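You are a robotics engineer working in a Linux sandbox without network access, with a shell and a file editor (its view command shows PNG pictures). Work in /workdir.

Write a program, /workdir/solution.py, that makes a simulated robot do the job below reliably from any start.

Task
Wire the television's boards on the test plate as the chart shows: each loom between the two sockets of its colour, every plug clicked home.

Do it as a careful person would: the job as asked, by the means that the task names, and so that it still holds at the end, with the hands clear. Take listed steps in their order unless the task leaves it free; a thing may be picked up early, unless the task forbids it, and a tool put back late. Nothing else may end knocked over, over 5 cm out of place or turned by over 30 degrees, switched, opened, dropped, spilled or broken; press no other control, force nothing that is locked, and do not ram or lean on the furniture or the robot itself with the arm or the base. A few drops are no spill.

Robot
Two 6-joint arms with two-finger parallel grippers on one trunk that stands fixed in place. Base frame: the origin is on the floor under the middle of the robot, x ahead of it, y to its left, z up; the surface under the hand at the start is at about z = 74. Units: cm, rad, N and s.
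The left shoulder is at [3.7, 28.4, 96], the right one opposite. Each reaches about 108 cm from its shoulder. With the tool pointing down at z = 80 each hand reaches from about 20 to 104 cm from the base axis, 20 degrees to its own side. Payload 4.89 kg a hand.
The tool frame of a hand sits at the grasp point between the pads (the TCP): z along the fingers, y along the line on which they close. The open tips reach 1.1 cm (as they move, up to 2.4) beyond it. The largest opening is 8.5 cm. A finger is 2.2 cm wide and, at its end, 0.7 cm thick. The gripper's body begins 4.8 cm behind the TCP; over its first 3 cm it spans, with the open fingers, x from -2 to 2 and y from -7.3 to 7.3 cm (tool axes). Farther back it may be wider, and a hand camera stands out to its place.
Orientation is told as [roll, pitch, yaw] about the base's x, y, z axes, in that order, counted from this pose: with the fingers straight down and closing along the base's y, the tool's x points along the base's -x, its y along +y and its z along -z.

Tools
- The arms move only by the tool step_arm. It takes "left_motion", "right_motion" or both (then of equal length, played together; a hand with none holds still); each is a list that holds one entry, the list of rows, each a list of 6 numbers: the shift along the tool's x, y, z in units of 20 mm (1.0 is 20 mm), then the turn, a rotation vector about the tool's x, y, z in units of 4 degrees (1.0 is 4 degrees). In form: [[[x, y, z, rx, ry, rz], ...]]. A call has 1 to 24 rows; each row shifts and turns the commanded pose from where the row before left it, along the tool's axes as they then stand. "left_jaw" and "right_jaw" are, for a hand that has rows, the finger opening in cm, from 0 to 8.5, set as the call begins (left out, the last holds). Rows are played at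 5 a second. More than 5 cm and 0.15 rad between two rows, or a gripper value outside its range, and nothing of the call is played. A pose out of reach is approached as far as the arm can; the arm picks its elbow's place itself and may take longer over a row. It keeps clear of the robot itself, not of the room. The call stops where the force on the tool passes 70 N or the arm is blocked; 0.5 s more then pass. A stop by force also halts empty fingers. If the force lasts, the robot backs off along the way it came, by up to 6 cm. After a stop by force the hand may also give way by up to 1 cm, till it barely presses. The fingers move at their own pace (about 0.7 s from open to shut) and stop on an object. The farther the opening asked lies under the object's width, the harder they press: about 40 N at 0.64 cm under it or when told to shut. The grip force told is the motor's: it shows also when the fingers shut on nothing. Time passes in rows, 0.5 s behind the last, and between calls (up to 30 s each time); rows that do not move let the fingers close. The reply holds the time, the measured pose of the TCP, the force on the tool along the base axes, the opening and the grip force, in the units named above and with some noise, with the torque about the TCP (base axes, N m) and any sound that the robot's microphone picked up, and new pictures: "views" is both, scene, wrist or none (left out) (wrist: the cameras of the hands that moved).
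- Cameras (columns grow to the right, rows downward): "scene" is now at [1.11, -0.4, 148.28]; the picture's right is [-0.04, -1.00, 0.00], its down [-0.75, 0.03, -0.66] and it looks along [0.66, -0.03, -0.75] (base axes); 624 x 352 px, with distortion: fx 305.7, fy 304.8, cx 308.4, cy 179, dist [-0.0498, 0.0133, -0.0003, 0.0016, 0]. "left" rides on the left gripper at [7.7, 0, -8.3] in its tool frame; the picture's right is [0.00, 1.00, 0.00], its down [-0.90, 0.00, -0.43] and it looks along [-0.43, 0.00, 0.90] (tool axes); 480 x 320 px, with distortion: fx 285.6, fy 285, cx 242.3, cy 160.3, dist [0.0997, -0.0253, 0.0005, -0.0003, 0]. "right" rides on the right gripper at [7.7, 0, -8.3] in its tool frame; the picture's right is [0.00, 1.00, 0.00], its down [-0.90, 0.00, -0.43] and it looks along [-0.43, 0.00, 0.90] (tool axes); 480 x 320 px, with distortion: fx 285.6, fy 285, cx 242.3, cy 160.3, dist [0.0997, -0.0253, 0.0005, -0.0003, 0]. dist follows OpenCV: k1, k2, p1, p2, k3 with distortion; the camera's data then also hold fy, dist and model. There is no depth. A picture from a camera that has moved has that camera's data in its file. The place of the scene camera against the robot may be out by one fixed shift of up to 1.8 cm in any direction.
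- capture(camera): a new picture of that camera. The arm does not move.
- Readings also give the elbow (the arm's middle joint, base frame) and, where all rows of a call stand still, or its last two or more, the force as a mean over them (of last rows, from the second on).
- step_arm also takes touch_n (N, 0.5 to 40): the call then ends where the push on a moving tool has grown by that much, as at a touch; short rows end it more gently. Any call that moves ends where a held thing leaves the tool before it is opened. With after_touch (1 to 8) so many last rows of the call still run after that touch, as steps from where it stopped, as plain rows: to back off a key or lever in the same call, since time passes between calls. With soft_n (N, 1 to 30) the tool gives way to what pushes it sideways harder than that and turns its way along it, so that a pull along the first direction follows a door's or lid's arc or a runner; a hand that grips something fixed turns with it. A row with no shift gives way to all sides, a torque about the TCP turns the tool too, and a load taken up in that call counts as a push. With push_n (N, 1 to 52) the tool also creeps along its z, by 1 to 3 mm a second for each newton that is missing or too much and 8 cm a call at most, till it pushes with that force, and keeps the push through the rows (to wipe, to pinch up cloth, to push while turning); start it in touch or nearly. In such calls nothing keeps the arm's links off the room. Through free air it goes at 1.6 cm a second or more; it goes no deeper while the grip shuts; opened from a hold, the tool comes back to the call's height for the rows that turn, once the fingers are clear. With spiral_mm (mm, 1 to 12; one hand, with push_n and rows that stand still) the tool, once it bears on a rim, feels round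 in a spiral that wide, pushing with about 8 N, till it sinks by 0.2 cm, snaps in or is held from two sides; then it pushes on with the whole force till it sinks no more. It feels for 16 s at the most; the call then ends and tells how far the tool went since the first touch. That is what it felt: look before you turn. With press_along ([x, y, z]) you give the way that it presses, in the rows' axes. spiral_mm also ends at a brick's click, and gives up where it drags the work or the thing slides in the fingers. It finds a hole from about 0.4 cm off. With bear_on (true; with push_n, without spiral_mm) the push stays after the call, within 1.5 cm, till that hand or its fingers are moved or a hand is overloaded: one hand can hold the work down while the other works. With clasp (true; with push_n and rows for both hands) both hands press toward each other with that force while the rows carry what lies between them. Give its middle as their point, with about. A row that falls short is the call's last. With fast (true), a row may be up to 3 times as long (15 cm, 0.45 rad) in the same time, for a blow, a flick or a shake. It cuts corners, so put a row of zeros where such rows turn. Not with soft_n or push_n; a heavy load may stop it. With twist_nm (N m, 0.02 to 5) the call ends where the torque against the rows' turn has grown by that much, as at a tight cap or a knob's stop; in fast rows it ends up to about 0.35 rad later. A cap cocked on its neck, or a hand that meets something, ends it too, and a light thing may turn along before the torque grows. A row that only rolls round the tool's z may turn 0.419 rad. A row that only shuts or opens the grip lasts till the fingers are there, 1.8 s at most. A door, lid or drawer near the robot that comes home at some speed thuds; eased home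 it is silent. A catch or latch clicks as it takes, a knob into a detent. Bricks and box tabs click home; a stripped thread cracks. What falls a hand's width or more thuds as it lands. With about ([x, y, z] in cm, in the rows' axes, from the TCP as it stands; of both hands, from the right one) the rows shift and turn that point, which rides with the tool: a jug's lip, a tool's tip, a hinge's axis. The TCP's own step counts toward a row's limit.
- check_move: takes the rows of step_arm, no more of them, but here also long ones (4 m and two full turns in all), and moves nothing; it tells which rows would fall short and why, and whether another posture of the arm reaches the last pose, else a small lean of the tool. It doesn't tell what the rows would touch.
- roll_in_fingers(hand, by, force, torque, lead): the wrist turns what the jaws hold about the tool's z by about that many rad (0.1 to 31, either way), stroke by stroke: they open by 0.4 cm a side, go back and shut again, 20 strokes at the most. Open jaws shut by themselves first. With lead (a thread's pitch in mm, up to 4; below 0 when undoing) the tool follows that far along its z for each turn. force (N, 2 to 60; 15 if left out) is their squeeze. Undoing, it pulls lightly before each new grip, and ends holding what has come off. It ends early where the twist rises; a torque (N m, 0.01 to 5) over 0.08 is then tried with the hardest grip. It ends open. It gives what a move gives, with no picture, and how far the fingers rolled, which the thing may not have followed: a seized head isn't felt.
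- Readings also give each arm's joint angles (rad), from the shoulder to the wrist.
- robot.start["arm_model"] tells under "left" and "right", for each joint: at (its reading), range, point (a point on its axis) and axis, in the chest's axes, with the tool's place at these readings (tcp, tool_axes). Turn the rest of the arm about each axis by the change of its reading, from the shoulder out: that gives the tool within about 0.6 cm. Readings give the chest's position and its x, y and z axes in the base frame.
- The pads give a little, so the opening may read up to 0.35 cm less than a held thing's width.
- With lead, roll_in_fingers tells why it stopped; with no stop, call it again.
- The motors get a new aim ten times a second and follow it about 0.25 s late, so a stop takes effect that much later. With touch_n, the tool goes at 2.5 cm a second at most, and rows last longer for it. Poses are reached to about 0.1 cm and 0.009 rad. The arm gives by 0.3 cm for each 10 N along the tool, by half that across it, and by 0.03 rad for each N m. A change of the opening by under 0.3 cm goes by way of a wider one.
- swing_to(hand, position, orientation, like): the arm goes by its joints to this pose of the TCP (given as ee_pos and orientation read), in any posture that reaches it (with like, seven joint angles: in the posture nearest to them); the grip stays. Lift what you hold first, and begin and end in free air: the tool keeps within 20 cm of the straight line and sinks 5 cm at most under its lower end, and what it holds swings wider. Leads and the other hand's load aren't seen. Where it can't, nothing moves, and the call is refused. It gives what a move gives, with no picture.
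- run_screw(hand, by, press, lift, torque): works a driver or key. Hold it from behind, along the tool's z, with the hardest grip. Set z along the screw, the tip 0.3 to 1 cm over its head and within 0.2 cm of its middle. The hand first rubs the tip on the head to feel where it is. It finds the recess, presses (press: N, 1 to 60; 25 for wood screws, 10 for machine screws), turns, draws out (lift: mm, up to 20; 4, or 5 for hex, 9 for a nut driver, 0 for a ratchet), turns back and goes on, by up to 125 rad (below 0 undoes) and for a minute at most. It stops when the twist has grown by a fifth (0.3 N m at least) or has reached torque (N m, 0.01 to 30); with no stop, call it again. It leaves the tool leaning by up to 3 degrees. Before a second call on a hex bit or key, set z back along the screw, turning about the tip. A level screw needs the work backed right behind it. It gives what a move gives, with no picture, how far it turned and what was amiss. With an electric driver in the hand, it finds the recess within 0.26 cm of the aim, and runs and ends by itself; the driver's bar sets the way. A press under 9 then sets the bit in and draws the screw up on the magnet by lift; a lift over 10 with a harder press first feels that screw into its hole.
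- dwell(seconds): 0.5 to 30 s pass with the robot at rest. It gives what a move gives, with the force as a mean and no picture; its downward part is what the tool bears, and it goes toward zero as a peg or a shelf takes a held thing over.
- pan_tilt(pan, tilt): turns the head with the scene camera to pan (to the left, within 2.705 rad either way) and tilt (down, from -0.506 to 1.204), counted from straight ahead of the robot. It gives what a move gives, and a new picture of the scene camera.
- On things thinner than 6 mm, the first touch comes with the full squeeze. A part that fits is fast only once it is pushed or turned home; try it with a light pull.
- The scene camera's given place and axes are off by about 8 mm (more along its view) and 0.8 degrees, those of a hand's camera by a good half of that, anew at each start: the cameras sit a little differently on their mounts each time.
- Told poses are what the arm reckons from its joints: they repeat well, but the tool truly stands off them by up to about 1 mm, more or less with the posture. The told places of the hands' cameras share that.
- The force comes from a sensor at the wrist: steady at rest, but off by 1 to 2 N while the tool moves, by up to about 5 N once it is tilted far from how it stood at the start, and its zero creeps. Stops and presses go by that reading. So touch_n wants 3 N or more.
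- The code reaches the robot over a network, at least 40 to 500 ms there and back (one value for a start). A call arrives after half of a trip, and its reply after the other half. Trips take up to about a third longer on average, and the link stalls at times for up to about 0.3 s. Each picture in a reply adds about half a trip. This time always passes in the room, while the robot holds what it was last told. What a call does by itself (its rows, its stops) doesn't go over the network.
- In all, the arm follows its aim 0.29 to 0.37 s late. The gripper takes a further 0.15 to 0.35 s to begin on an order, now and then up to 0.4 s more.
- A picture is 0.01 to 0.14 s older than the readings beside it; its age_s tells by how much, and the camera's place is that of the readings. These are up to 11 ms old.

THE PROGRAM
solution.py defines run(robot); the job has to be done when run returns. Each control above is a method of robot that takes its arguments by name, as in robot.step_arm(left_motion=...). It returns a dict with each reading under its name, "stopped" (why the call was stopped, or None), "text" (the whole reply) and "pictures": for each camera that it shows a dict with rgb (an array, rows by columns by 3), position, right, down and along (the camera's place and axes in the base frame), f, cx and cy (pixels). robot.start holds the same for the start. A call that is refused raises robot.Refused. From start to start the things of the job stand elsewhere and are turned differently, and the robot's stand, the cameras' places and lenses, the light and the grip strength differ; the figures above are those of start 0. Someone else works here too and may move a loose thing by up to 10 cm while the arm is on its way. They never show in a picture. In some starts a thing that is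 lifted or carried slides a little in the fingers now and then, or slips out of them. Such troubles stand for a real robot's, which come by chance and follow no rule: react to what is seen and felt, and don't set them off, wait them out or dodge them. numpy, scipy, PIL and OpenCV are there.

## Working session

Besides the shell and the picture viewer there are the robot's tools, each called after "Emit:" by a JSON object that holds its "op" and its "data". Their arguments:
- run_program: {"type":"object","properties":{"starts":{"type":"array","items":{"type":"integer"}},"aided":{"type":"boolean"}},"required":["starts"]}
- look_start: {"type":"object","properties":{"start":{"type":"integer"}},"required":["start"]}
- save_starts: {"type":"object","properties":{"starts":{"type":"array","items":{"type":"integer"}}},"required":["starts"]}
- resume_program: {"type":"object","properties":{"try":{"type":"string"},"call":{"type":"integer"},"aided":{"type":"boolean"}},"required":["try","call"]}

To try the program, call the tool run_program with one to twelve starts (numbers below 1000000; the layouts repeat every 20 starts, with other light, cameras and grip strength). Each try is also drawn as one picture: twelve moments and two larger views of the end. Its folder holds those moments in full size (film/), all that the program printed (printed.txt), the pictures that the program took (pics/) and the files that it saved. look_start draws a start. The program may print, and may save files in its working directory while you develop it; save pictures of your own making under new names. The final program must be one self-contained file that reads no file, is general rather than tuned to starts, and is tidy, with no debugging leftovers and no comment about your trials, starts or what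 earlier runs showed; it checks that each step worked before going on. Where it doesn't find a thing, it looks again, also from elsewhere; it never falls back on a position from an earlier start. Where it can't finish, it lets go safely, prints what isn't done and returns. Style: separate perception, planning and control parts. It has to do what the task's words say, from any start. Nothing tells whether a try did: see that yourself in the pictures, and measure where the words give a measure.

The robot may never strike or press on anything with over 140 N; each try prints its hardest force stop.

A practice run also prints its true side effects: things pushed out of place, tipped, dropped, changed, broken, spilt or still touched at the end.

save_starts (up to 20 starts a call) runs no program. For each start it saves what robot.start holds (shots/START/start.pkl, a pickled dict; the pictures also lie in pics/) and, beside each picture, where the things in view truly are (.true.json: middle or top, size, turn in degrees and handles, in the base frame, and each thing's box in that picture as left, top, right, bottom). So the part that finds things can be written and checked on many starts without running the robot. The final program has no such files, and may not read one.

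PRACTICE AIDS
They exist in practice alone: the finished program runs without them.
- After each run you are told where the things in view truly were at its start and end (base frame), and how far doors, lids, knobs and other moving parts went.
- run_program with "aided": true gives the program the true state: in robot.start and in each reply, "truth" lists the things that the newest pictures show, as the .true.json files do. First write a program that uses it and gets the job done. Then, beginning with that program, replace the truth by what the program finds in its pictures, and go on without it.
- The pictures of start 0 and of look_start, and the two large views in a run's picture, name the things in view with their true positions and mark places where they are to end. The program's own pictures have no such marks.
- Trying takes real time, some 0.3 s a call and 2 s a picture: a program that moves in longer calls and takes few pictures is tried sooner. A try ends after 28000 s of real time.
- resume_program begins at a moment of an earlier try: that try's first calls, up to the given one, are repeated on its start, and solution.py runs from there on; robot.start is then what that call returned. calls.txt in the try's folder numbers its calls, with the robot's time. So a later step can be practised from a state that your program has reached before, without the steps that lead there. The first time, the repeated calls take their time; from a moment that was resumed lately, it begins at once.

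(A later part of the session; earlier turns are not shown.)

View /workdir/tmp/m.png

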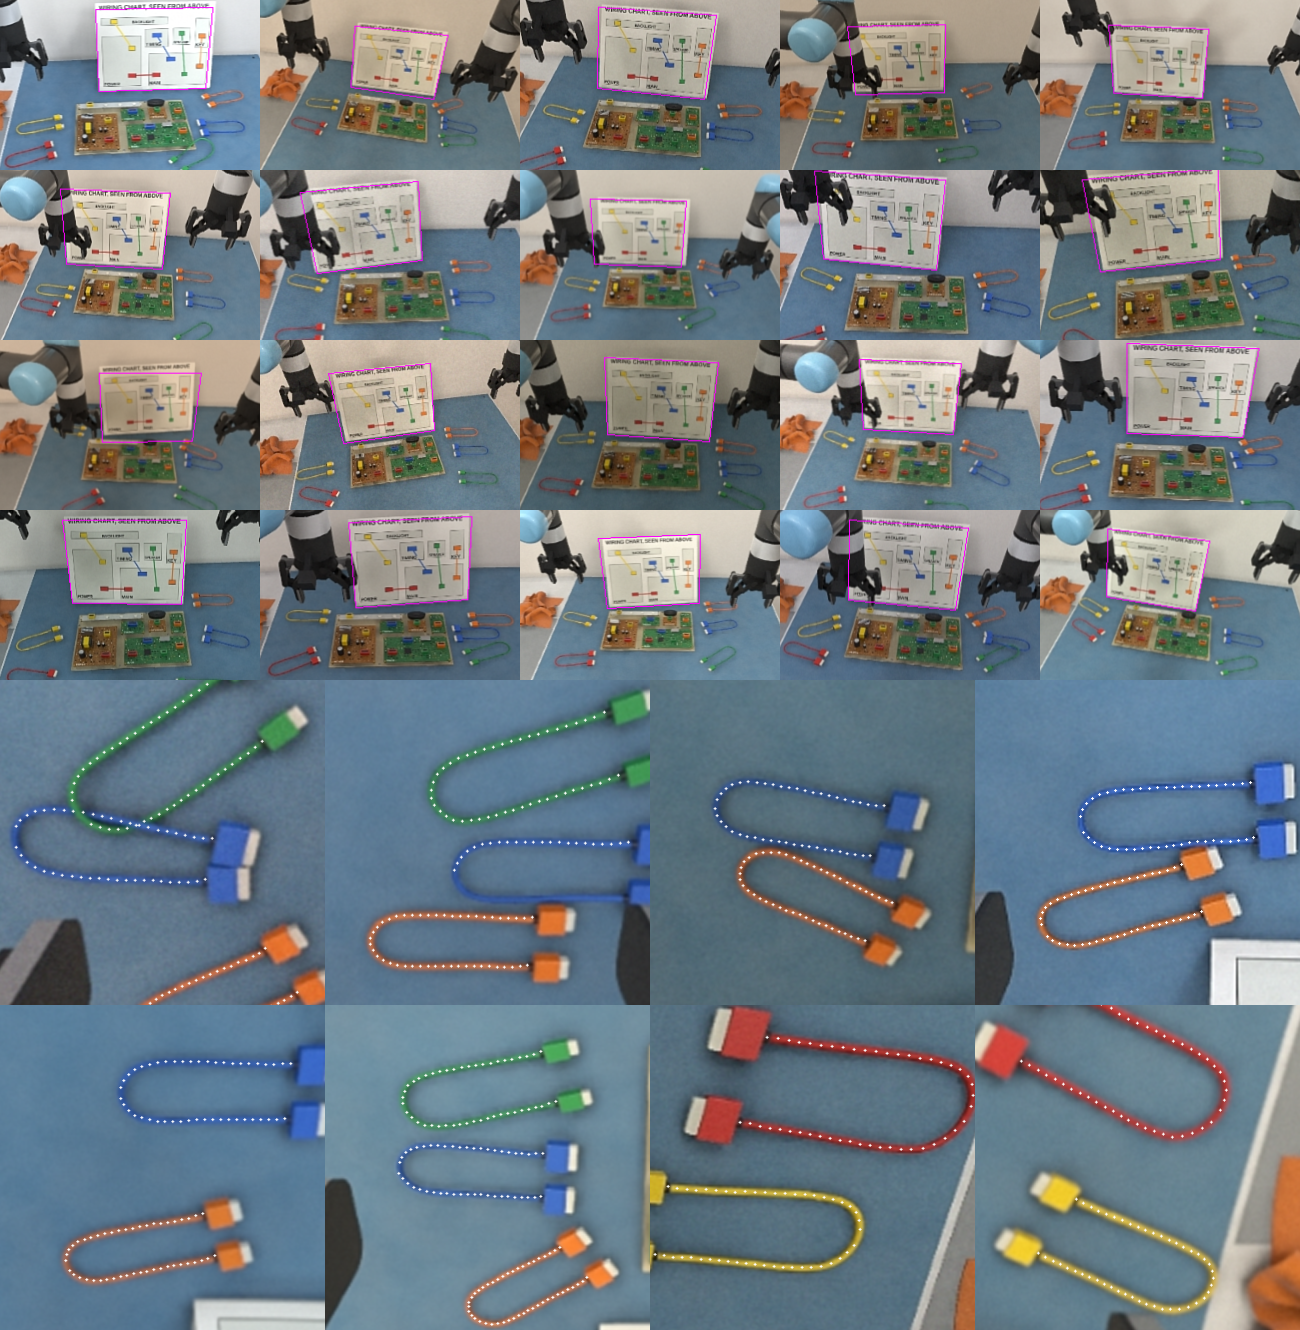

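```bash
cd /workdir && ls -la . src tmp | head -120 && cat src/a_head.py src/b_plate.py
```

```text
.:
total 96
drwxr-xr-x  8 agent agent  4096 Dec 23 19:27 .
drwxr-xr-x 22 root  root   4096 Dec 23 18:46 ..
-rw-r--r--  1 agent agent  1468 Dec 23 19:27 am.py
-rw-r--r--  1 agent agent   962 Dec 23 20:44 body.py
-rw-r--r--  1 agent agent  4143 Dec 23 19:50 body_collect.py
-rw-r--r--  1 agent agent  1191 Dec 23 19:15 dev.py
-rw-r--r--  1 agent agent   587 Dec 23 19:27 exp_common.py
-rw-r--r--  1 agent agent 15882 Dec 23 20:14 lib0.py
drwxr-xr-x  2 agent agent  4096 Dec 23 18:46 pics
drwxr-xr-x 17 agent agent  4096 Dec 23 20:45 runs
drwxr-xr-x 22 agent agent  4096 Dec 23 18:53 shots
-rw-r--r--  1 agent agent 21063 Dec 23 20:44 solution.py
drwxr-xr-x  2 agent agent  4096 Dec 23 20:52 src
drwxr-xr-x  3 agent agent  4096 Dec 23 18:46 start0
drwxr-xr-x  2 agent agent  4096 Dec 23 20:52 tmp

src:
total 44
drwxr-xr-x 2 agent agent  4096 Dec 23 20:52 .
drwxr-xr-x 8 agent agent  4096 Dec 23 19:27 ..
-rw-r--r-- 1 agent agent  3900 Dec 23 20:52 a_head.py
-rw-r--r-- 1 agent agent 10717 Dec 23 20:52 b_plate.py
-rw-r--r-- 1 agent agent 14672 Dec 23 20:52 c_plug.py
-rw-r--r-- 1 agent agent  2970 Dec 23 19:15 f_arm.py

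tmp:
total 9344
drwxr-xr-x 2 agent agent    4096 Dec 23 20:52 .
drwxr-xr-x 8 agent agent    4096 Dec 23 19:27 ..
-rw-r--r-- 1 agent agent  954715 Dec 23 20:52 a.png
-rw-r--r-- 1 agent agent  491084 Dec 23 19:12 b.png
-rw-r--r-- 1 agent agent     594 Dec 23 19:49 ba.pkl
-rw-r--r-- 1 agent agent    2091 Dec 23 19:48 ba.py
-rw-r--r-- 1 agent agent      84 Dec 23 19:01 last.sh
-rw-r--r-- 1 agent agent   20517 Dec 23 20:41 lay.pkl
-rw-r--r-- 1 agent agent 2401071 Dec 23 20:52 m.png
-rw-r--r-- 1 agent agent 2822405 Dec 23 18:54 m0.png
-rw-r--r-- 1 agent agent 2761370 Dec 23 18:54 m1.png
-rw-r--r-- 1 agent agent    1169 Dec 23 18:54 m1.py
-rw-r--r-- 1 agent agent     519 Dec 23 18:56 mont.py
-rw-r--r-- 1 agent agent    1411 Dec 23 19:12 mos.py
-rw-r--r-- 1 agent agent    2970 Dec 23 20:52 old_arm.py
-rw-r--r-- 1 agent agent    2913 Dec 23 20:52 old_kin.py
-rw-r--r-- 1 agent agent     532 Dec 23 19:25 pm.py
-rw-r--r-- 1 agent agent    1480 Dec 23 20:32 pv.py
-rw-r--r-- 1 agent agent     858 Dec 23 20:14 t1.py
-rw-r--r-- 1 agent agent    1747 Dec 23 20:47 t10.py
-rw-r--r-- 1 agent agent    1610 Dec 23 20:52 t11.py
-rw-r--r-- 1 agent agent     607 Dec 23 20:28 t2.py
-rw-r--r-- 1 agent agent     529 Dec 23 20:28 t3.py
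-rw-r--r-- 1 agent agent    1064 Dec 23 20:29 t4.py
-rw-r--r-- 1 agent agent    2250 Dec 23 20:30 t5.py
-rw-r--r-- 1 agent agent    1327 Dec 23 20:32 t6.py
-rw-r--r-- 1 agent agent     948 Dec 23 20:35 t7.py
-rw-r--r-- 1 agent agent    1270 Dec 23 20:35 t8.py
-rw-r--r-- 1 agent agent    2663 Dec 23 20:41 t9.py
-rw-r--r-- 1 agent agent    1620 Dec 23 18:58 tri.py
"""Wire the television's boards: five looms, ten plugs, each clicked into a socket of its colour.

The plugs lie flat and the sockets face up, so a plug is taken by its narrow sides with the
hand leaning over its lead, turned tongue-down and pressed home.  The loom's other plug is
stood on its tongue on the way, and is then fetched from there.

Parts: the workpieces' shapes, PERCEPTION, PLANNING, CONTROL, THE JOB.  Units: cm, rad, N.
"""
import itertools
import math
from dataclasses import dataclass

import cv2
import numpy as np
from scipy.optimize import least_squares
from scipy.spatial.transform import Rotation

X, Y, Z = np.eye(3)
HANDS = ("left", "right")
TABLE_Z = 74.0

# The test plate in its own frame: origin on the table under its middle, axes as on the chart.
PLATE_HALF = (11.8, 19.0)
BOARD_Z = 1.45
GREEN_BOARDS = ((-11.0, -0.6, -18.3, 2.1), (1.3, 7.0, -4.5, 3.4), (0.9, 9.9, -18.5, -13.7))
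BROWN_BOARDS = ((-11.0, 4.9, 4.8, 18.2), (1.8, 7.1, -12.1, -6.1))
# The plate itself and what stands on it, as x from, x to, y from, y to, top.
PLATE_PARTS = (
    (-PLATE_HALF[0], PLATE_HALF[0], -PLATE_HALF[1], PLATE_HALF[1], 0.5),
    *((*board, BOARD_Z) for board in GREEN_BOARDS + BROWN_BOARDS),
    (8.1, 10.5, -4.2, 18.2, BOARD_Z), (8.9, 10.0, -2.0, 9.2, 1.8),              # backlight strip, its lamps
    (-3.0, -1.0, -13.2, -9.9, 2.25), (-8.3, -6.0, -6.6, -4.3, 1.6),             # tuner can, processor
    (1.6, 3.9, 13.0, 17.0, 3.2), (-4.1, -0.8, 12.9, 16.4, 3.5),                 # heat sink, transformer
    (-8.2, -6.2, 14.5, 16.5, 3.9), (-8.3, -7.3, 12.5, 13.5, 2.6), (-3.7, -2.7, 8.6, 11.1, 2.6),  # capacitors
    (7.6, 11.2, -12.7, -6.1, 2.1), (7.9, 9.2, -18.2, -14.4, 2.4),               # loudspeaker, keys
)
# Middles of the socket mouths.  The looms are wired in this order.
SOCKETS = {
    "blue": ((5.0, -0.5, 2.67), (-2.5, -5.5, 2.67)),
    "green": ((5.5, -9.0, 2.67), (-7.5, -10.5, 2.67)),
    "orange": ((4.5, -16.0, 2.67), (-5.0, -15.8, 2.67)),
    "yellow": ((9.4, 14.0, 2.67), (1.2, 8.0, 2.67)),
    "red": ((-7.5, 8.0, 2.67), (-7.5, -0.5, 2.67)),
}
SOCKET_HALF_THICK, SOCKET_WALL = 0.7, 0.2

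# The chart leans back from its foot.
CHART_HALF_WIDTH, CHART_LENGTH, CHART_LEAN = 21.0, 29.7, math.radians(25)

# A plug in its own frame: x out of its broad face, y across its width, z towards the tongue.
PLUG_WIDTH = {"orange": 2.1, "green": 1.5, "blue": 2.8, "yellow": 1.8, "red": 2.4}
PLUG_HALF_THICK = 0.5
PLUG_BACK, PLUG_FRONT, PLUG_TIP = -1.35, 0.65, 1.35
LEAD_RADIUS, LEAD_LENGTH = 0.2, 26.0


def unit(v):
    v = np.asarray(v, float)
    return v / np.linalg.norm(v)


def turn(rotvec):
    return Rotation.from_rotvec(rotvec).as_matrix()


def rotvec_of(matrix):
    return Rotation.from_matrix(matrix).as_rotvec()


@dataclass(frozen=True)
class Pose:
    """A frame: its origin p and the matrix R whose columns are its axes."""
    p: np.ndarray
    R: np.ndarray

    def __matmul__(self, other):
        return Pose(self.p + self.R @ other.p, self.R @ other.R)

    def inverse(self):
        return Pose(-self.R.T @ self.p, self.R.T)

    def apply(self, points):
        return np.asarray(points, float) @ self.R.T + self.p

    def local(self, points):
        return (np.asarray(points, float) - self.p) @ self.R

    def shifted(self, by):
        return Pose(self.p + by, self.R)

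    def nudged(self, twist):
        """Shifted by twist[:3] and turned by twist[3:], both in its own axes."""
        return self @ Pose(np.asarray(twist[:3], float), turn(twist[3:]))

    def towards(self, other, share):
        spin = turn(share * rotvec_of(self.R.T @ other.R))
        return Pose(self.p + share * (other.p - self.p), self.R @ spin)

    def gap(self, other):
        """Distance and angle to another pose."""
        return (float(np.linalg.norm(other.p - self.p)),
                float(np.linalg.norm(rotvec_of(self.R.T @ other.R))))


# =============================================================================================
# PERCEPTION
# =============================================================================================

class View:
    """A picture with its camera; `mount` corrects the camera's told place, in its own axes."""

    def __init__(self, picture, mount=None):
        self.rgb = np.asarray(picture["rgb"], np.float32)
        axes = np.column_stack([picture["right"], picture["down"], picture["along"]])
        self.told = Pose(np.asarray(picture["position"], float), Rotation.from_matrix(axes).as_matrix())
        self.pose = self.told if mount is None else self.told.nudged(mount)
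        self.focal = np.array([picture["f"], picture.get("fy", picture["f"])], float)
        self.centre = np.array([picture["cx"], picture["cy"]], float)
        self.dist = np.asarray(picture.get("dist", np.zeros(5)), float)
        self.size = np.array(self.rgb.shape[1::-1])
        self.cues = {}

    def project(self, points, pose=None):
        """Pixels of base-frame points; those behind or far beside the lens land off the picture."""
        q = (pose or self.pose).local(points)
        depth = np.maximum(q[..., 2], 1e-3)
        x, y = q[..., 0] / depth, q[..., 1] / depth
        r2 = np.minimum(x * x + y * y, 1.6)
        k1, k2, p1, p2, k3 = self.dist
        gain = 1 + r2 * (k1 + r2 * (k2 + r2 * k3))
        x, y = np.clip(x, -3, 3), np.clip(y, -3, 3)
        u = x * gain + 2 * p1 * x * y + p2 * (r2 + 2 * x * x)
        v = y * gain + p1 * (r2 + 2 * y * y) + 2 * p2 * x * y
        return np.stack([u, v], -1) * self.focal + self.centre

    def rays(self, pixels):
        """Base-frame directions of the rays through pixels, scaled to a depth of one."""
        lens = np.array([[self.focal[0], 0, self.centre[0]], [0, self.focal[1], self.centre[1]], [0, 0, 1]])
        flat = cv2.undistortPoints(np.asarray(pixels, float).reshape(-1, 1, 2), lens, self.dist)[:, 0]
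        return np.column_stack([flat, np.ones(len(flat))]) @ self.pose.R.T

    def shows(self, pixels, margin=0):
        return np.all((pixels >= margin) & (pixels <= self.size - 1 - margin), axis=-1)

    def scale_at(self, point):
        """Pixels per cm at a point."""
        return self.focal[0] / max(self.pose.local(point)[2], 1.0)


def sample(image, pixels):
    """Bilinear readings of an image at an array of pixels; zero off the picture."""
    shape = pixels.shape[:-1]
    flat = pixels.reshape(-1, 2).astype(np.float32)
    count = len(flat)
    flat = np.concatenate([flat, np.zeros((-count % 1024, 2), np.float32)]).reshape(-1, 1024, 2)
    out = cv2.remap(image, flat, None, cv2.INTER_LINEAR, borderMode=cv2.BORDER_CONSTANT)
    return out.reshape((-1,) + image.shape[2:])[:count].reshape(shape + image.shape[2:])


def level_grid(frame, xs, ys, z=0.0):
    gx, gy = np.meshgrid(xs, ys, indexing="ij")
    return frame.apply(np.stack([gx, gy, np.full_like(gx, z)], -1))


def step_up(x):
    return 0.5 + 0.5 * np.tanh(x)


def colourness(rgb, colour):
    """How strongly pixels lean towards a loom's colour; about zero for white, grey and black."""
    r, g, b = rgb[..., 0], rgb[..., 1], rgb[..., 2]
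    return {"red": r - g, "orange": r - b, "yellow": (r + g) / 2 - b,
            "green": g - (r + b) / 2, "blue": b - r}[colour]


def plate_pose(x, y, yaw, z=TABLE_Z):
    return Pose(np.array([x, y, z]), turn(yaw * Z))


def find_plate(view):
    """Rough pose of the plate, from the pattern of its green and brown boards; or None."""
    cell = 0.4
    xs, ys = np.arange(25, 125, cell), np.arange(-70, 70, cell)
    top = sample(view.rgb, view.project(level_grid(plate_pose(0, 0, 0), xs, ys, BOARD_Z)))
    r, g, b = np.moveaxis(top / (top.sum(-1, keepdims=True) + 40), -1, 0)
    seen = np.dstack([np.clip(g - np.maximum(r, b), 0, 0.08), np.clip(r - g - 0.03, 0, 0.08)])
    reach = np.arange(-26, 26.01, cell)
    best = (0.55, None)
    for yaw in np.radians(np.arange(-24, 25, 2)):
        at = level_grid(plate_pose(0, 0, -yaw), reach[22:-22], reach)
        pattern = np.zeros(at.shape[:2] + (2,), np.float32)
        for layer, boards in enumerate((GREEN_BOARDS, BROWN_BOARDS)):
            for x0, x1, y0, y1 in boards:
                pattern[(at[..., 0] > x0) & (at[..., 0] < x1) & (at[..., 1] > y0) & (at[..., 1] < y1), layer] = 1
        match = cv2.matchTemplate(seen.astype(np.float32), pattern, cv2.TM_CCOEFF_NORMED)
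        i, j = np.unravel_index(np.argmax(match), match.shape)
        if match[i, j] > best[0]:
            best = (match[i, j], plate_pose(xs[i] - reach[22], ys[j] - reach[0], yaw))
    return best[1]


def find_chart(view, plate):
    """The middle of the chart's foot as a pose in the plate's frame, or None."""
    cell = 0.3
    xs, ys = np.arange(9, 36, cell), np.arange(-52, 52, cell)
    smooth = cv2.GaussianBlur(view.rgb, (0, 0), 0.6) / 255
    white = step_up((0.19 - cv2.cvtColor(smooth, cv2.COLOR_RGB2HSV)[..., 1]) / 0.05).astype(np.float32)
    seen = sample(white, view.project(level_grid(plate, xs, ys)))
    deep, wide = np.arange(-6, 9, cell), np.arange(-27, 27, cell)
    best = (0.35, None)
    for yaw in np.radians(np.arange(-14, 15, 1)):
        x, y, _ = np.moveaxis(level_grid(plate_pose(0, 0, -yaw), deep, wide), -1, 0)
        sheet = (x > 0) & (x < 3) & (abs(y) < CHART_HALF_WIDTH)
        round_it = (x > -1.2) & (x < 3) & (abs(y) < CHART_HALF_WIDTH + 4) & ~sheet
        pattern = (sheet / sheet.sum() - round_it / round_it.sum()).astype(np.float32)
        match = cv2.matchTemplate(np.pad(seen, ((20, 0), (0, 0))), pattern, cv2.TM_CCORR)
        i, j = np.unravel_index(np.argmax(match), match.shape)
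        if match[i, j] > best[0]:
            best = (match[i, j], plate_pose(xs[0] + (i - 20) * cell - deep[0], ys[j] - wide[0], yaw, 0.0))
    return best[1]


def mouth_match(view, plate, colour, mouth, reach, cell):
    """Likeness to a socket's top (a coloured frame round a grey mouth) for shifts up to `reach`."""
    half_x, half_y = 0.40, PLUG_WIDTH[colour] / 2 - 0.07
    nx, ny, n = round((half_x + 0.2) / cell), round((half_y + 0.19) / cell), round(reach / cell)
    gx, gy = np.meshgrid(np.arange(-nx, nx + 1) * cell, np.arange(-ny, ny + 1) * cell, indexing="ij")
    soft = 0.9 / view.scale_at(plate.apply(mouth))
    pattern = -(1 + np.tanh((half_x - abs(gx)) / soft)) * (1 + np.tanh((half_y - abs(gy)) / soft))
    points = level_grid(plate, mouth[0] + np.arange(-nx - n, nx + n + 1) * cell,
                        mouth[1] + np.arange(-ny - n, ny + n + 1) * cell, mouth[2])
    seen = sample(colourness(view.rgb, colour), view.project(points))
    seen = np.maximum(seen, 0).astype(np.float32)
    pattern = (pattern - pattern.mean()).astype(np.float32)
    depth = cv2.matchTemplate(seen, pattern, cv2.TM_CCORR) / np.sum(pattern ** 2) * 4
    return cv2.matchTemplate(seen, pattern, cv2.TM_CCOEFF_NORMED) * np.clip(depth / 20, 0, 1)


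def all_sockets():
    return [(colour, k, np.array(mouth)) for colour, pair in SOCKETS.items() for k, mouth in enumerate(pair)]


def align_plate(view, plate, reach=4.0):
    """The plate shifted and turned to where its sockets show in a view from above."""
    cell = 0.1
    maps = [(mouth, cv2.dilate(np.maximum(mouth_match(view, plate, colour, mouth, reach + 1.5, cell), 0) ** 3,
                               np.ones((5, 5))))
            for colour, _, mouth in all_sockets()]
    n, rim = round(reach / cell), round(1.5 / cell)
    best = (-1, None)
    for yaw in np.radians(np.arange(-4, 4.1, 0.5)):
        total = 0
        for mouth, match in maps:
            i, j = rim + np.round((turn(yaw * Z) @ mouth - mouth)[:2] / cell).astype(int)
            total = total + match[i:i + 2 * n + 1, j:j + 2 * n + 1]
        total = cv2.blur(total, (3, 3))
        i, j = np.unravel_index(np.argmax(total), total.shape)
        if total[i, j] > best[0]:
            best = (total[i, j], plate.nudged([(i - n) * cell, (j - n) * cell, 0, 0, 0, yaw]))
    return best[1]


def spot_mouths(view, plate, reach, wanted=None):
    """{(colour, index): pixel} of the empty socket mouths seen within `reach` of their places."""
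    cell, found = 0.03, {}
    for colour, k, mouth in all_sockets():
        centre = plate.apply(mouth)
        scale = view.scale_at(centre)
        if (wanted is not None and (colour, k) not in wanted) or unit(view.pose.p - centre)[2] < 0.4:
            continue
        if not view.shows(view.project(centre), scale * (PLUG_WIDTH[colour] / 2 + 0.4)):
            continue
        match = mouth_match(view, plate, colour, mouth, reach, cell)
        i, j = np.unravel_index(np.argmax(match), match.shape)
        if match[i, j] < 0.75 or min(i, j) == 0 or max(i, j) == len(match) - 1:
            continue
        peak = [k0 + 0.5 * (a - c) / min(a - 2 * b + c, -1e-9)
                for k0, (a, b, c) in ((i, match[i - 1:i + 2, j]), (j, match[i, j - 1:j + 2]))]
        shift = (np.array(peak) - len(match) // 2) * cell
        found[colour, k] = view.project(plate.apply(mouth + np.append(shift, 0)))
    return found


class Survey:
    """The plate's pose and the hand cameras' true mounts, fitted to all sightings of sockets."""

    def __init__(self, plate):
        self.plate = plate
        self.mount = {hand: np.zeros(6) for hand in HANDS}
        self.sightings = []

    def add(self, hand, view, mouths):
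        if len(mouths) >= 2:
            places = np.array([SOCKETS[colour][k] for colour, k in mouths])
            self.sightings.append((hand, view, places, np.array(list(mouths.values()))))

    def count(self, hand):
        return sum(1 for sighting in self.sightings if sighting[0] == hand)

    def solve(self):
        """Refit; each view may stand a little off its told pose, as the arm does."""
        def misfit(x):
            plate = plate_pose(*x[:4])
            mounts = dict(zip(HANDS, x[4:16].reshape(2, 6)))
            out = [[(x[3] - TABLE_Z) / 0.15], x[4:16] / np.tile([0.5] * 3 + [0.01] * 3, 2) * 0.5]
            for (hand, view, places, pixels), slack in zip(self.sightings, x[16:].reshape(-1, 3)):
                camera = view.told.nudged(mounts[hand]).shifted(slack)
                out += [(view.project(plate.apply(places), camera) - pixels).ravel() / 0.4, slack / 0.05]
            return np.concatenate(out)

        first = np.concatenate([self.plate.p[:2], [rotvec_of(self.plate.R)[2], self.plate.p[2]],
                                *self.mount.values(), np.zeros(3 * len(self.sightings))])
        x = least_squares(misfit, first, loss="soft_l1", x_scale="jac").x
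        self.plate = plate_pose(*x[:4])
        self.mount = dict(zip(HANDS, x[4:16].reshape(2, 6)))
        self.residual = misfit(x)
```

```bash
cd /workdir && cat src/c_plug.py src/f_arm.py tmp/old_kin.py
```

```text
# Hue (degrees), its tolerance and the least saturation of each loom's plastic.
LOOM_TINT = {"orange": (21.5, 7, 0.52), "green": (131, 19, 0.38), "blue": (220, 10, 0.47),
             "yellow": (52, 12, 0.46), "red": (2, 10, 0.48)}


def cues(view, colour):
    """Two images: how like body, tongue and boot each pixel is, and the picture smoothed."""
    if colour not in view.cues:
        smooth = cv2.GaussianBlur(view.rgb, (0, 0), 0.6) / 255
        hue, saturation, value = np.moveaxis(cv2.cvtColor(smooth, cv2.COLOR_RGB2HSV), -1, 0)
        own_hue, tolerance, least = LOOM_TINT[colour]
        off_hue = abs((hue - own_hue + 180) % 360 - 180)
        body = step_up(3 - 3 * off_hue / tolerance) * step_up((saturation - least) / 0.08) * step_up(value * 20 - 3)
        tongue = step_up((0.27 - saturation) / 0.1) * np.clip(value / 0.7, 0, 1)
        boot = step_up((0.38 - value) / 0.1) * (1 - body * 0.7)
        view.cues[colour] = (np.dstack([body, tongue, boot]).astype(np.float32), np.sqrt(smooth))
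    return view.cues[colour]


def box_outline(low, high, counts, beyond=-9.0):
    """Points on a box's edges: place, way of the edge, the two faces' normals, length stood for."""
    rows = []
    for k, count in enumerate(counts):
        i, j = (k + 1) % 3, (k + 2) % 3
        for si, sj, n in itertools.product((-1, 1), (-1, 1), range(count)):
            point = (low + high) / 2
            point[i] += si * (high[i] - low[i]) / 2
            point[j] += sj * (high[j] - low[j]) / 2
            point[k] = low[k] + (n + 0.5) / count * (high[k] - low[k])
            if point[2] > beyond + 0.01:
                rows.append((point, np.eye(3)[k], si * np.eye(3)[i], sj * np.eye(3)[j], (high - low)[k] / count))
    return [np.array(column, np.float32) for column in zip(*rows)]


def box_skin(low, high, counts):
    """Points on a box's four long faces: place, normal, area stood for."""
    rows = []
    for k, sign in itertools.product((0, 1), (-1, 1)):
        i = 1 - k
        for m, n in itertools.product(range(counts[i]), range(counts[2])):
            point = (low + high) / 2
            point[k] += sign * (high[k] - low[k]) / 2
            point[i] = low[i] + (m + 0.5) / counts[i] * (high[i] - low[i])
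            point[2] = low[2] + (n + 0.5) / counts[2] * (high[2] - low[2])
            rows.append((point, sign * np.eye(3)[k], (high - low)[[i, 2]].prod() / counts[i] / counts[2]))
    return [np.array(column, np.float32) for column in zip(*rows)]


class PlugModel:
    """Scores many poses of one colour's plug at once against pictures."""

    def __init__(self, colour):
        self.colour, self.half = colour, PLUG_WIDTH[colour] / 2
        body = (np.array([-PLUG_HALF_THICK, -self.half, PLUG_BACK]), np.array([PLUG_HALF_THICK, self.half, PLUG_FRONT]))
        tongue = (np.array([-0.3, 0.17 - self.half, PLUG_FRONT]), np.array([0.3, self.half - 0.17, PLUG_TIP]))
        self.body_outline, self.body_skin = box_outline(*body, (2, 4, 4)), box_skin(*body, (2, 4, 4))
        self.tongue_outline, self.tongue_skin = box_outline(*tongue, (1, 3, 1), PLUG_FRONT), box_skin(*tongue, (1, 3, 2))
        self.fine_outlines = (box_outline(*body, (3, 8, 8)), box_outline(*tongue, (1, 5, 2), PLUG_FRONT))
        self.lead = np.outer([-1.55, -2.0, -2.5, -3.0, -3.6], Z).astype(np.float32)
        self.axis = np.array([[0, 0, -0.9], [0, 0, 0.2], [0, 0.7 * self.half, -0.35], [0, -0.7 * self.half, -0.35],
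                              [0, 0, 1.1], [0, 0, -1.6], [0, 0, -2.3]], np.float32)

    def unhidden(self, points, eye, end):
        """Whether points beyond the body's end face at z = `end` show past the body."""
        way = eye - points
        share = (end - points[..., 2]) / np.where(abs(way[..., 2]) < 1e-4, 1e-4, way[..., 2])
        cross = points[..., :2] + share[..., None] * way[..., :2]
        return (share < 0) | (abs(cross[..., 0]) > PLUG_HALF_THICK) | (abs(cross[..., 1]) > self.half)

    def glance(self, views, p, R):
        """A quick, rough score."""
        total = 0
        for view in views:
            seen = sample(cues(view, self.colour)[0], view.project(p[:, None] + self.axis @ R.transpose(0, 2, 1)))
            total = total + (0.5 * seen[:, :4, 0].mean(1) + 0.25 * (seen[:, 4, 1] - seen[:, 4, 0])
                             + 0.1 * seen[:, 5, 2] + 0.15 * seen[:, 6, 0])
        return total / len(views)

    def score(self, views, p, R, slack=0.0):
        """From 0 to about 0.8; edges may be off by `slack`."""
        return np.mean([self.score_in(view, p, R, slack) for view in views], axis=0)

    def score_in(self, view, p, R, slack):
        likeness, smooth = cues(view, self.colour)
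        eye = np.einsum("nji,nj->ni", R, view.pose.p - p)[:, None].astype(np.float32)
        sight = eye / np.linalg.norm(eye, axis=-1, keepdims=True)
        reach = max(slack, 1.3 / view.scale_at(p.mean(0)))

        def pixels(points):
            return view.project(p[:, None] + points @ R.transpose(0, 2, 1))

        def contrast(a, b):
            change = np.linalg.norm(sample(smooth, a) - sample(smooth, b), axis=-1)
            return change / (change + 0.1)

        def mean(values, weights, doubt=1e-3):
            return ((values * weights).sum(1) + 0.3 * doubt) / (weights.sum(1) + doubt)

        def outline(points, way, first, second, length):
            out = np.cross(way, eye - points)
            weights = length * np.linalg.norm(np.cross(way, sight), axis=-1)
            weights *= (((eye - points) * first).sum(-1) > 0) ^ (((eye - points) * second).sum(-1) > 0)
            out *= (np.sign((out * (first + second)).sum(-1)) / (np.linalg.norm(out, axis=-1) + 1e-6))[..., None]
            return pixels(points - reach * out), pixels(points + reach * out), weights

        def skin(points, normal, area):
            return sample(likeness, pixels(points)), area * np.maximum((normal * sight).sum(-1), 0)

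        inner, outer, weights = outline(*self.body_outline)
        inside, outside = sample(likeness, inner)[..., 0], sample(likeness, outer)[..., 0]
        edge = mean((0.3 + 0.7 * inside) * contrast(inner, outer) * (1 - 0.35 * outside), weights)
        seen, weights = skin(*self.body_skin)
        body = mean(seen[..., 0], weights)
        inner, outer, weights = outline(*self.tongue_outline)
        weights *= self.unhidden(self.tongue_outline[0], eye, PLUG_FRONT)
        tongue_edge = mean(contrast(inner, outer) * (1 - sample(likeness, inner)[..., 0]), weights, 0.3)
        seen, weights = skin(*self.tongue_skin)
        tongue = mean(0.7 * seen[..., 1] + 0.3 - seen[..., 0] * 0.6,
                      weights * self.unhidden(self.tongue_skin[0], eye, PLUG_FRONT), 0.1)
        across = np.cross(Z, sight)
        across *= (0.25 + reach * 1.5) / (np.linalg.norm(across, axis=-1, keepdims=True) + 1e-6)
        middle = pixels(self.lead)
        seen = sample(likeness, middle)
        ridge = np.minimum(*(contrast(middle, pixels(self.lead + s * across)) for s in (-1, 1)))
        shown = self.unhidden(self.lead, eye, PLUG_BACK) * np.array([1, 1, 1, 0.7, 0.4])
        boot = mean(seen[:, :1, 2], shown[:, :1], 0.1)
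        lead = mean((seen[..., 0] * (0.3 + ridge))[:, 1:], shown[:, 1:], 0.3)
        return 0.42 * edge + 0.18 * body + 0.14 * tongue + 0.08 * tongue_edge + 0.05 * boot + 0.13 * lead

    def refine(self, views, pose, spread, rounds=9, count=120):
        """The best pose near a given one, and its score; `spread` is the doubt of each twist part."""
        spread = np.asarray(spread, float)
        dice = np.random.default_rng(0)
        twists, centre, cover = np.zeros((1, 6)), np.zeros(6), np.diag(spread ** 2)
        for k in range(rounds):
            twists = np.vstack([twists, dice.multivariate_normal(centre, cover, count * (3 if k == 0 else 1))])
            slack = min(0.25, math.sqrt(np.trace(cover[:3, :3]) / 3))
            scores = self.score(views, pose.apply(twists[:, :3]), pose.R @ turn(twists[:, 3:]), slack)
            scores -= 0.002 * np.sum((twists / np.maximum(spread, 1e-6)) ** 2, axis=1)
            twists = twists[np.argsort(-scores)[:count // 8]]
            cover = 0.35 * cover + 0.8 * np.cov(twists.T)
            centre = twists[:count // 16].mean(0)
        best = pose.nudged(centre)
        return self.polish(views, best, spread), float(self.score(views, best.p[None], best.R[None])[0])

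    def outline_from(self, eye):
        """Points on the outline as seen from `eye`, their outward ways and which cue lies inside."""
        rows = []
        for cue, (points, way, first, second, _) in enumerate(self.fine_outlines):
            shown = (((eye - points) * first).sum(-1) > 0) ^ (((eye - points) * second).sum(-1) > 0)
            if cue == 1:
                shown &= self.unhidden(points, eye, PLUG_FRONT)
            out = np.cross(way, eye - points)
            out *= (np.sign((out * (first + second)).sum(-1)) / np.linalg.norm(out, axis=-1))[:, None]
            rows.append((points[shown], out[shown], np.full(shown.sum(), cue)))
        lead = np.outer(np.linspace(-1.9, -3.1, 4), Z)
        lead = lead[self.unhidden(lead, eye, PLUG_BACK)]
        for sign in (-1, 1):
            out = np.tile(sign * unit(np.cross(Z, eye)), (len(lead), 1))
            rows.append((lead + LEAD_RADIUS * out, out, np.zeros(len(lead), int)))
        return [np.concatenate(column) for column in zip(*rows)]

    def edges_seen(self, view, pose):
        """Outline points, with the pixel at which each edge really shows and the edge's normal there."""
        likeness, smooth = cues(view, self.colour)
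        points, out, cue = self.outline_from(pose.local(view.pose.p))
        at = view.project(pose.apply(points))
        normal = view.project(pose.apply(points + 0.05 * out)) - at
        normal /= np.linalg.norm(normal, axis=-1, keepdims=True) + 1e-9
        steps = np.arange(-5, 5.01, 0.5)
        line = at[:, None] + steps[:, None] * normal[:, None]
        tones, within = sample(smooth, line) ** 2, sample(likeness, line)[np.arange(len(cue)), :-8, cue]
        change, steps = np.linalg.norm(tones[:, 6:-2] - tones[:, 2:-6], axis=-1), steps[4:-4]
        merit = change * (0.1 + within) * np.exp(-(steps / 3) ** 2)
        weights = change ** 3 * (abs(steps - steps[np.argmax(merit, axis=1)][:, None]) < 1.6) + 1e-12
        offset = (weights * steps).sum(1) / weights.sum(1)
        good = (merit.max(1) > 0.03) & view.shows(at, 5)
        return points[good], (at + offset[:, None] * normal)[good], normal[good]

    def polish(self, views, pose, spread):
        """A good fit drawn onto the edges that the pictures show."""
        spread = np.asarray(spread, float)
        amounts = np.zeros(6)
        for _ in range(3):
            edges = [self.edges_seen(view, pose.nudged(amounts * spread)) for view in views]

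            def misfit(x):
                at = pose.nudged(x * spread)
                return np.concatenate([x] + [((view.project(at.apply(points)) - pixels) * normals).sum(1) / 0.5
                                             for view, (points, pixels, normals) in zip(views, edges)])

            amounts = least_squares(misfit, amounts, loss="cauchy", max_nfev=8).x
        return pose.nudged(amounts * spread)

    def search(self, views, p, R, spread, most):
        """Up to `most` distinct fits, the best first, grown from the most promising of many poses."""
        keep = np.argsort(-self.glance(views, p, R))[:2000]
        p, R = p[keep], R[keep]
        scores = self.score(views, p, R, 0.25)
        fits = []
        while len(fits) < most and len(p) and scores.max() > 0.3:
            k = np.argmax(scores)
            fits.append(self.refine(views, Pose(p[k], R[k]), spread))
            scores[(np.linalg.norm(p - p[k], axis=1) < 1.0) & (R[:, :, 2] @ R[k, :, 2] > 0.7)] = 0
        distinct = []
        for pose, score in sorted(fits, key=lambda fit: -fit[1]):
            if all(np.linalg.norm(pose.p - other.p) > 1.3 for other, _ in distinct):
                distinct.append((pose, score))
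        return distinct

    def solid(self, views, points):
        """The points that lie within a patch of the plug's colour in every view."""
        for view in views:
            if len(points):
                width = max(1, round(0.6 * view.scale_at(points.mean(0))))
                patch = cv2.blur(cues(view, self.colour)[0][..., 0], (width, width))
                points = points[sample(patch, view.project(points)) > 0.6]
        return points


def plug_axes(tongue, face):
    return np.column_stack([face, np.cross(tongue, face), tongue])


LYING_SPREAD = (0, 0.2, 0.2, 0.12, 0, 0)
FREE_SPREAD = (0.25, 0.25, 0.25, 0.2, 0.2, 0.25)


def find_lying(model, views, points):
    """Fits of plugs that lie flat with their middles near any of the given points."""
    points = model.solid(views, points)
    if not len(points):
        return []
    axes = turn(np.outer(np.radians(np.arange(0, 360, 15)), Z)) @ plug_axes(X, Z)
    return model.search(views, np.repeat(points, len(axes), 0), np.tile(axes, (len(points), 1, 1)), LYING_SPREAD, 6)


def find_anyhow(model, views, points):
    """Fits of plugs in any attitude with their middles near any of the given points."""
    points = model.solid(views, points)
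    if not len(points):
        return []
    count = min(120000, 400 * len(points))
    dice = np.random.default_rng(0)
    axes = Rotation.from_quat(dice.normal(size=(count, 4))).as_matrix()
    return model.search(views, points[dice.integers(len(points), size=count)], axes, FREE_SPREAD, 8)


def trace_lead(view, colour, plug):
    """Points along the half of a lying loom's lead that begins at this plug."""
    step, turns = 0.6, np.radians(np.arange(-24, 25, 4))
    tint = colourness(cv2.GaussianBlur(view.rgb, (0, 0), 0.8), colour)
    tint = (tint * (0.5 + 0.5 * cv2.dilate(cues(view, colour)[0][..., 0], np.ones((3, 3))))).astype(np.float32)
    start = plug.apply([0, 0, PLUG_BACK - 0.3])
    paths = np.array([[[start[0], start[1], plug.p[2] - PLUG_HALF_THICK + LEAD_RADIUS]]])
    headings, merits = np.array([math.atan2(-plug.R[1, 2], -plug.R[0, 2])]), np.zeros(1)
    for _ in range(round(LEAD_LENGTH / 2 / step)):
        ahead = headings[:, None] + turns
        ends = paths[:, -1:] + step * np.stack([np.cos(ahead), np.sin(ahead), 0 * ahead], -1)
        gains = merits[:, None] + sample(tint, view.project(ends)) - 60 * turns ** 2
        path, bend = np.unravel_index(np.argsort(-gains, axis=None)[:150], gains.shape)
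        paths = np.concatenate([paths[path], ends[path, bend][:, None]], axis=1)
        headings, merits = ahead[path, bend], gains[path, bend]
    return paths[0]


# =============================================================================================
# CONTROL
# =============================================================================================

class Trouble(Exception):
    """A step did not work."""


def between(start, end, step=3.0, angle=0.12):
    """Evenly spaced poses from one pose (left out) to another."""
    distance, spin = start.gap(end)
    count = max(1, math.ceil(distance / step), math.ceil(spin / angle))
    return [start.towards(end, (k + 1) / count) for k in range(count)]


class Arm:
    """One arm: keeps its commanded pose and turns lists of poses into rows."""

    def __init__(self, robot, hand, readings):
        self.robot, self.hand, self.readings = robot, hand, readings
        self.side = 1 if hand == "left" else -1
        self.model = Kinematics(robot.start, hand)
        self.aim = self.pose
        self.sounds = ""

    @property
    def pose(self):
        spin = Rotation.from_euler("xyz", self.readings[self.hand + "_orientation"]).as_matrix()
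        return Pose(np.array(self.readings[self.hand + "_ee_pos"], float), spin @ TOOL_DOWN)

    @property
    def angles(self):
        return np.array(self.readings[self.hand + "_joint angles"])[self.model.joints]

    @property
    def force(self):
        return np.array(self.readings[self.hand + "_wrist_force"], float)

    @property
    def opening(self):
        return self.readings[self.hand + "_grip_width"]

    def follow(self, poses, jaw=None, rest=0, **feel):
        """Play poses, one a row, then `rest` still rows.  Returns why it stopped early, or None."""
        poses = list(poses)
        poses += [poses[-1] if poses else self.aim] * rest
        for first in range(0, len(poses), 24):
            rows = []
            for pose in poses[first:first + 24]:
                step = self.aim.inverse() @ pose
                rows.append([float(v) for v in (*step.p / 2, *np.degrees(rotvec_of(step.R)) / 4)])
                self.aim = pose
            order = {self.hand + "_motion": [rows], **feel}
            if jaw is not None:
                order[self.hand + "_jaw"] = float(jaw)
            reply = self.robot.step_arm(**order)
            self.readings.update(reply)
            self.sounds += "".join(line for line in reply["text"].splitlines() if "heard" in line)
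            stopped = reply["stopped"] or ("out of reach" if "out of reach" in reply["text"] else None)
            if stopped or "push_n" in feel:
                self.aim = self.pose
            if stopped:
                return stopped
        return None

    def move(self, pose, step=3.0, angle=0.12, **options):
        return self.follow(between(self.aim, pose, step, angle), **options)

    def grip(self, jaw):
        self.follow([], jaw=jaw, rest=6)

    def picture(self):
        reply = self.robot.capture(camera=self.hand)
        self.readings.update(reply)
        return reply["pictures"][self.hand]


# =============================================================================================
# PLANNING
# =============================================================================================

TOOL_DOWN = np.diag([-1.0, 1.0, -1.0])
CAMERA_AT = np.array([7.7, 0.0, -8.3])
CAMERA_ALONG = unit([-0.43, 0.0, 0.90])


def tool_axes(yaw, lean, roll=0.0):
    """Tool axes with the fingers pointing down and, by `lean`, towards the heading `yaw`."""
    return turn(yaw * Z) @ turn(roll * X) @ turn(-lean * Y) @ TOOL_DOWN


def camera_pose(target, distance, axes):
    """The tool pose with these axes from which the hand camera looks at `target`."""
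    return Pose(np.asarray(target, float) - axes @ (CAMERA_ALONG * distance + CAMERA_AT), axes)


class Kinematics:
    """One arm's chain of joints, from the model that the robot tells."""

    def __init__(self, start, hand):
        model = start["arm_model"][hand]
        chest = Pose(np.asarray(start["chest position"], float), np.asarray(start["chest axes"], float).T)
        self.joints = [k for k, axis in enumerate(model["axis"]) if any(axis)]
        self.zero = np.array(model["at"])[self.joints]
        self.limits = np.array(model["range"])[self.joints]
        self.points = chest.apply(np.array(model["point"])[self.joints])
        self.axes = np.array([unit(chest.R @ model["axis"][k]) for k in self.joints])
        axes = Rotation.from_matrix(chest.R @ np.array(model["tool_axes"]).T).as_matrix()
        self.tool = Pose(chest.apply(model["tcp"]), axes)

    def forward(self, angles):
        """The tool pose, and a point on each joint's axis with that axis."""
        frame, points, axes = Pose(np.zeros(3), np.eye(3)), [], []
        spins = turn(self.axes * (angles - self.zero)[:, None])
        for point, axis, spin in zip(self.points, self.axes, spins):
            points.append(frame.apply(point))
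            axes.append(frame.R @ axis)
            frame = frame @ Pose(point - spin @ point, spin)
        return frame @ self.tool, np.array(points), np.array(axes)

    def solve(self, pose, angles):
        """Joint angles for a pose, in the posture of `angles` and clear of the limits; or None."""
        angles = np.array(angles, float)
        for _ in range(25):
            tool, points, axes = self.forward(angles)
            error = np.concatenate([(pose.p - tool.p) / 30, rotvec_of(pose.R @ tool.R.T)])
            if np.abs(error).max() < 1e-3:
                free = np.minimum(angles - self.limits[:, 0], self.limits[:, 1] - angles)
                return angles if free.min() > 0.08 and free[2] > 0.25 and 0.25 < angles[4] < 2.85 else None
            jacobian = np.vstack([np.cross(axes, tool.p - points).T / 30, axes.T])
            step = jacobian.T @ np.linalg.solve(jacobian @ jacobian.T + 1e-3 * np.eye(6), error)
            angles += step / max(1.0, np.abs(step).max() / 0.4)
        return None
```

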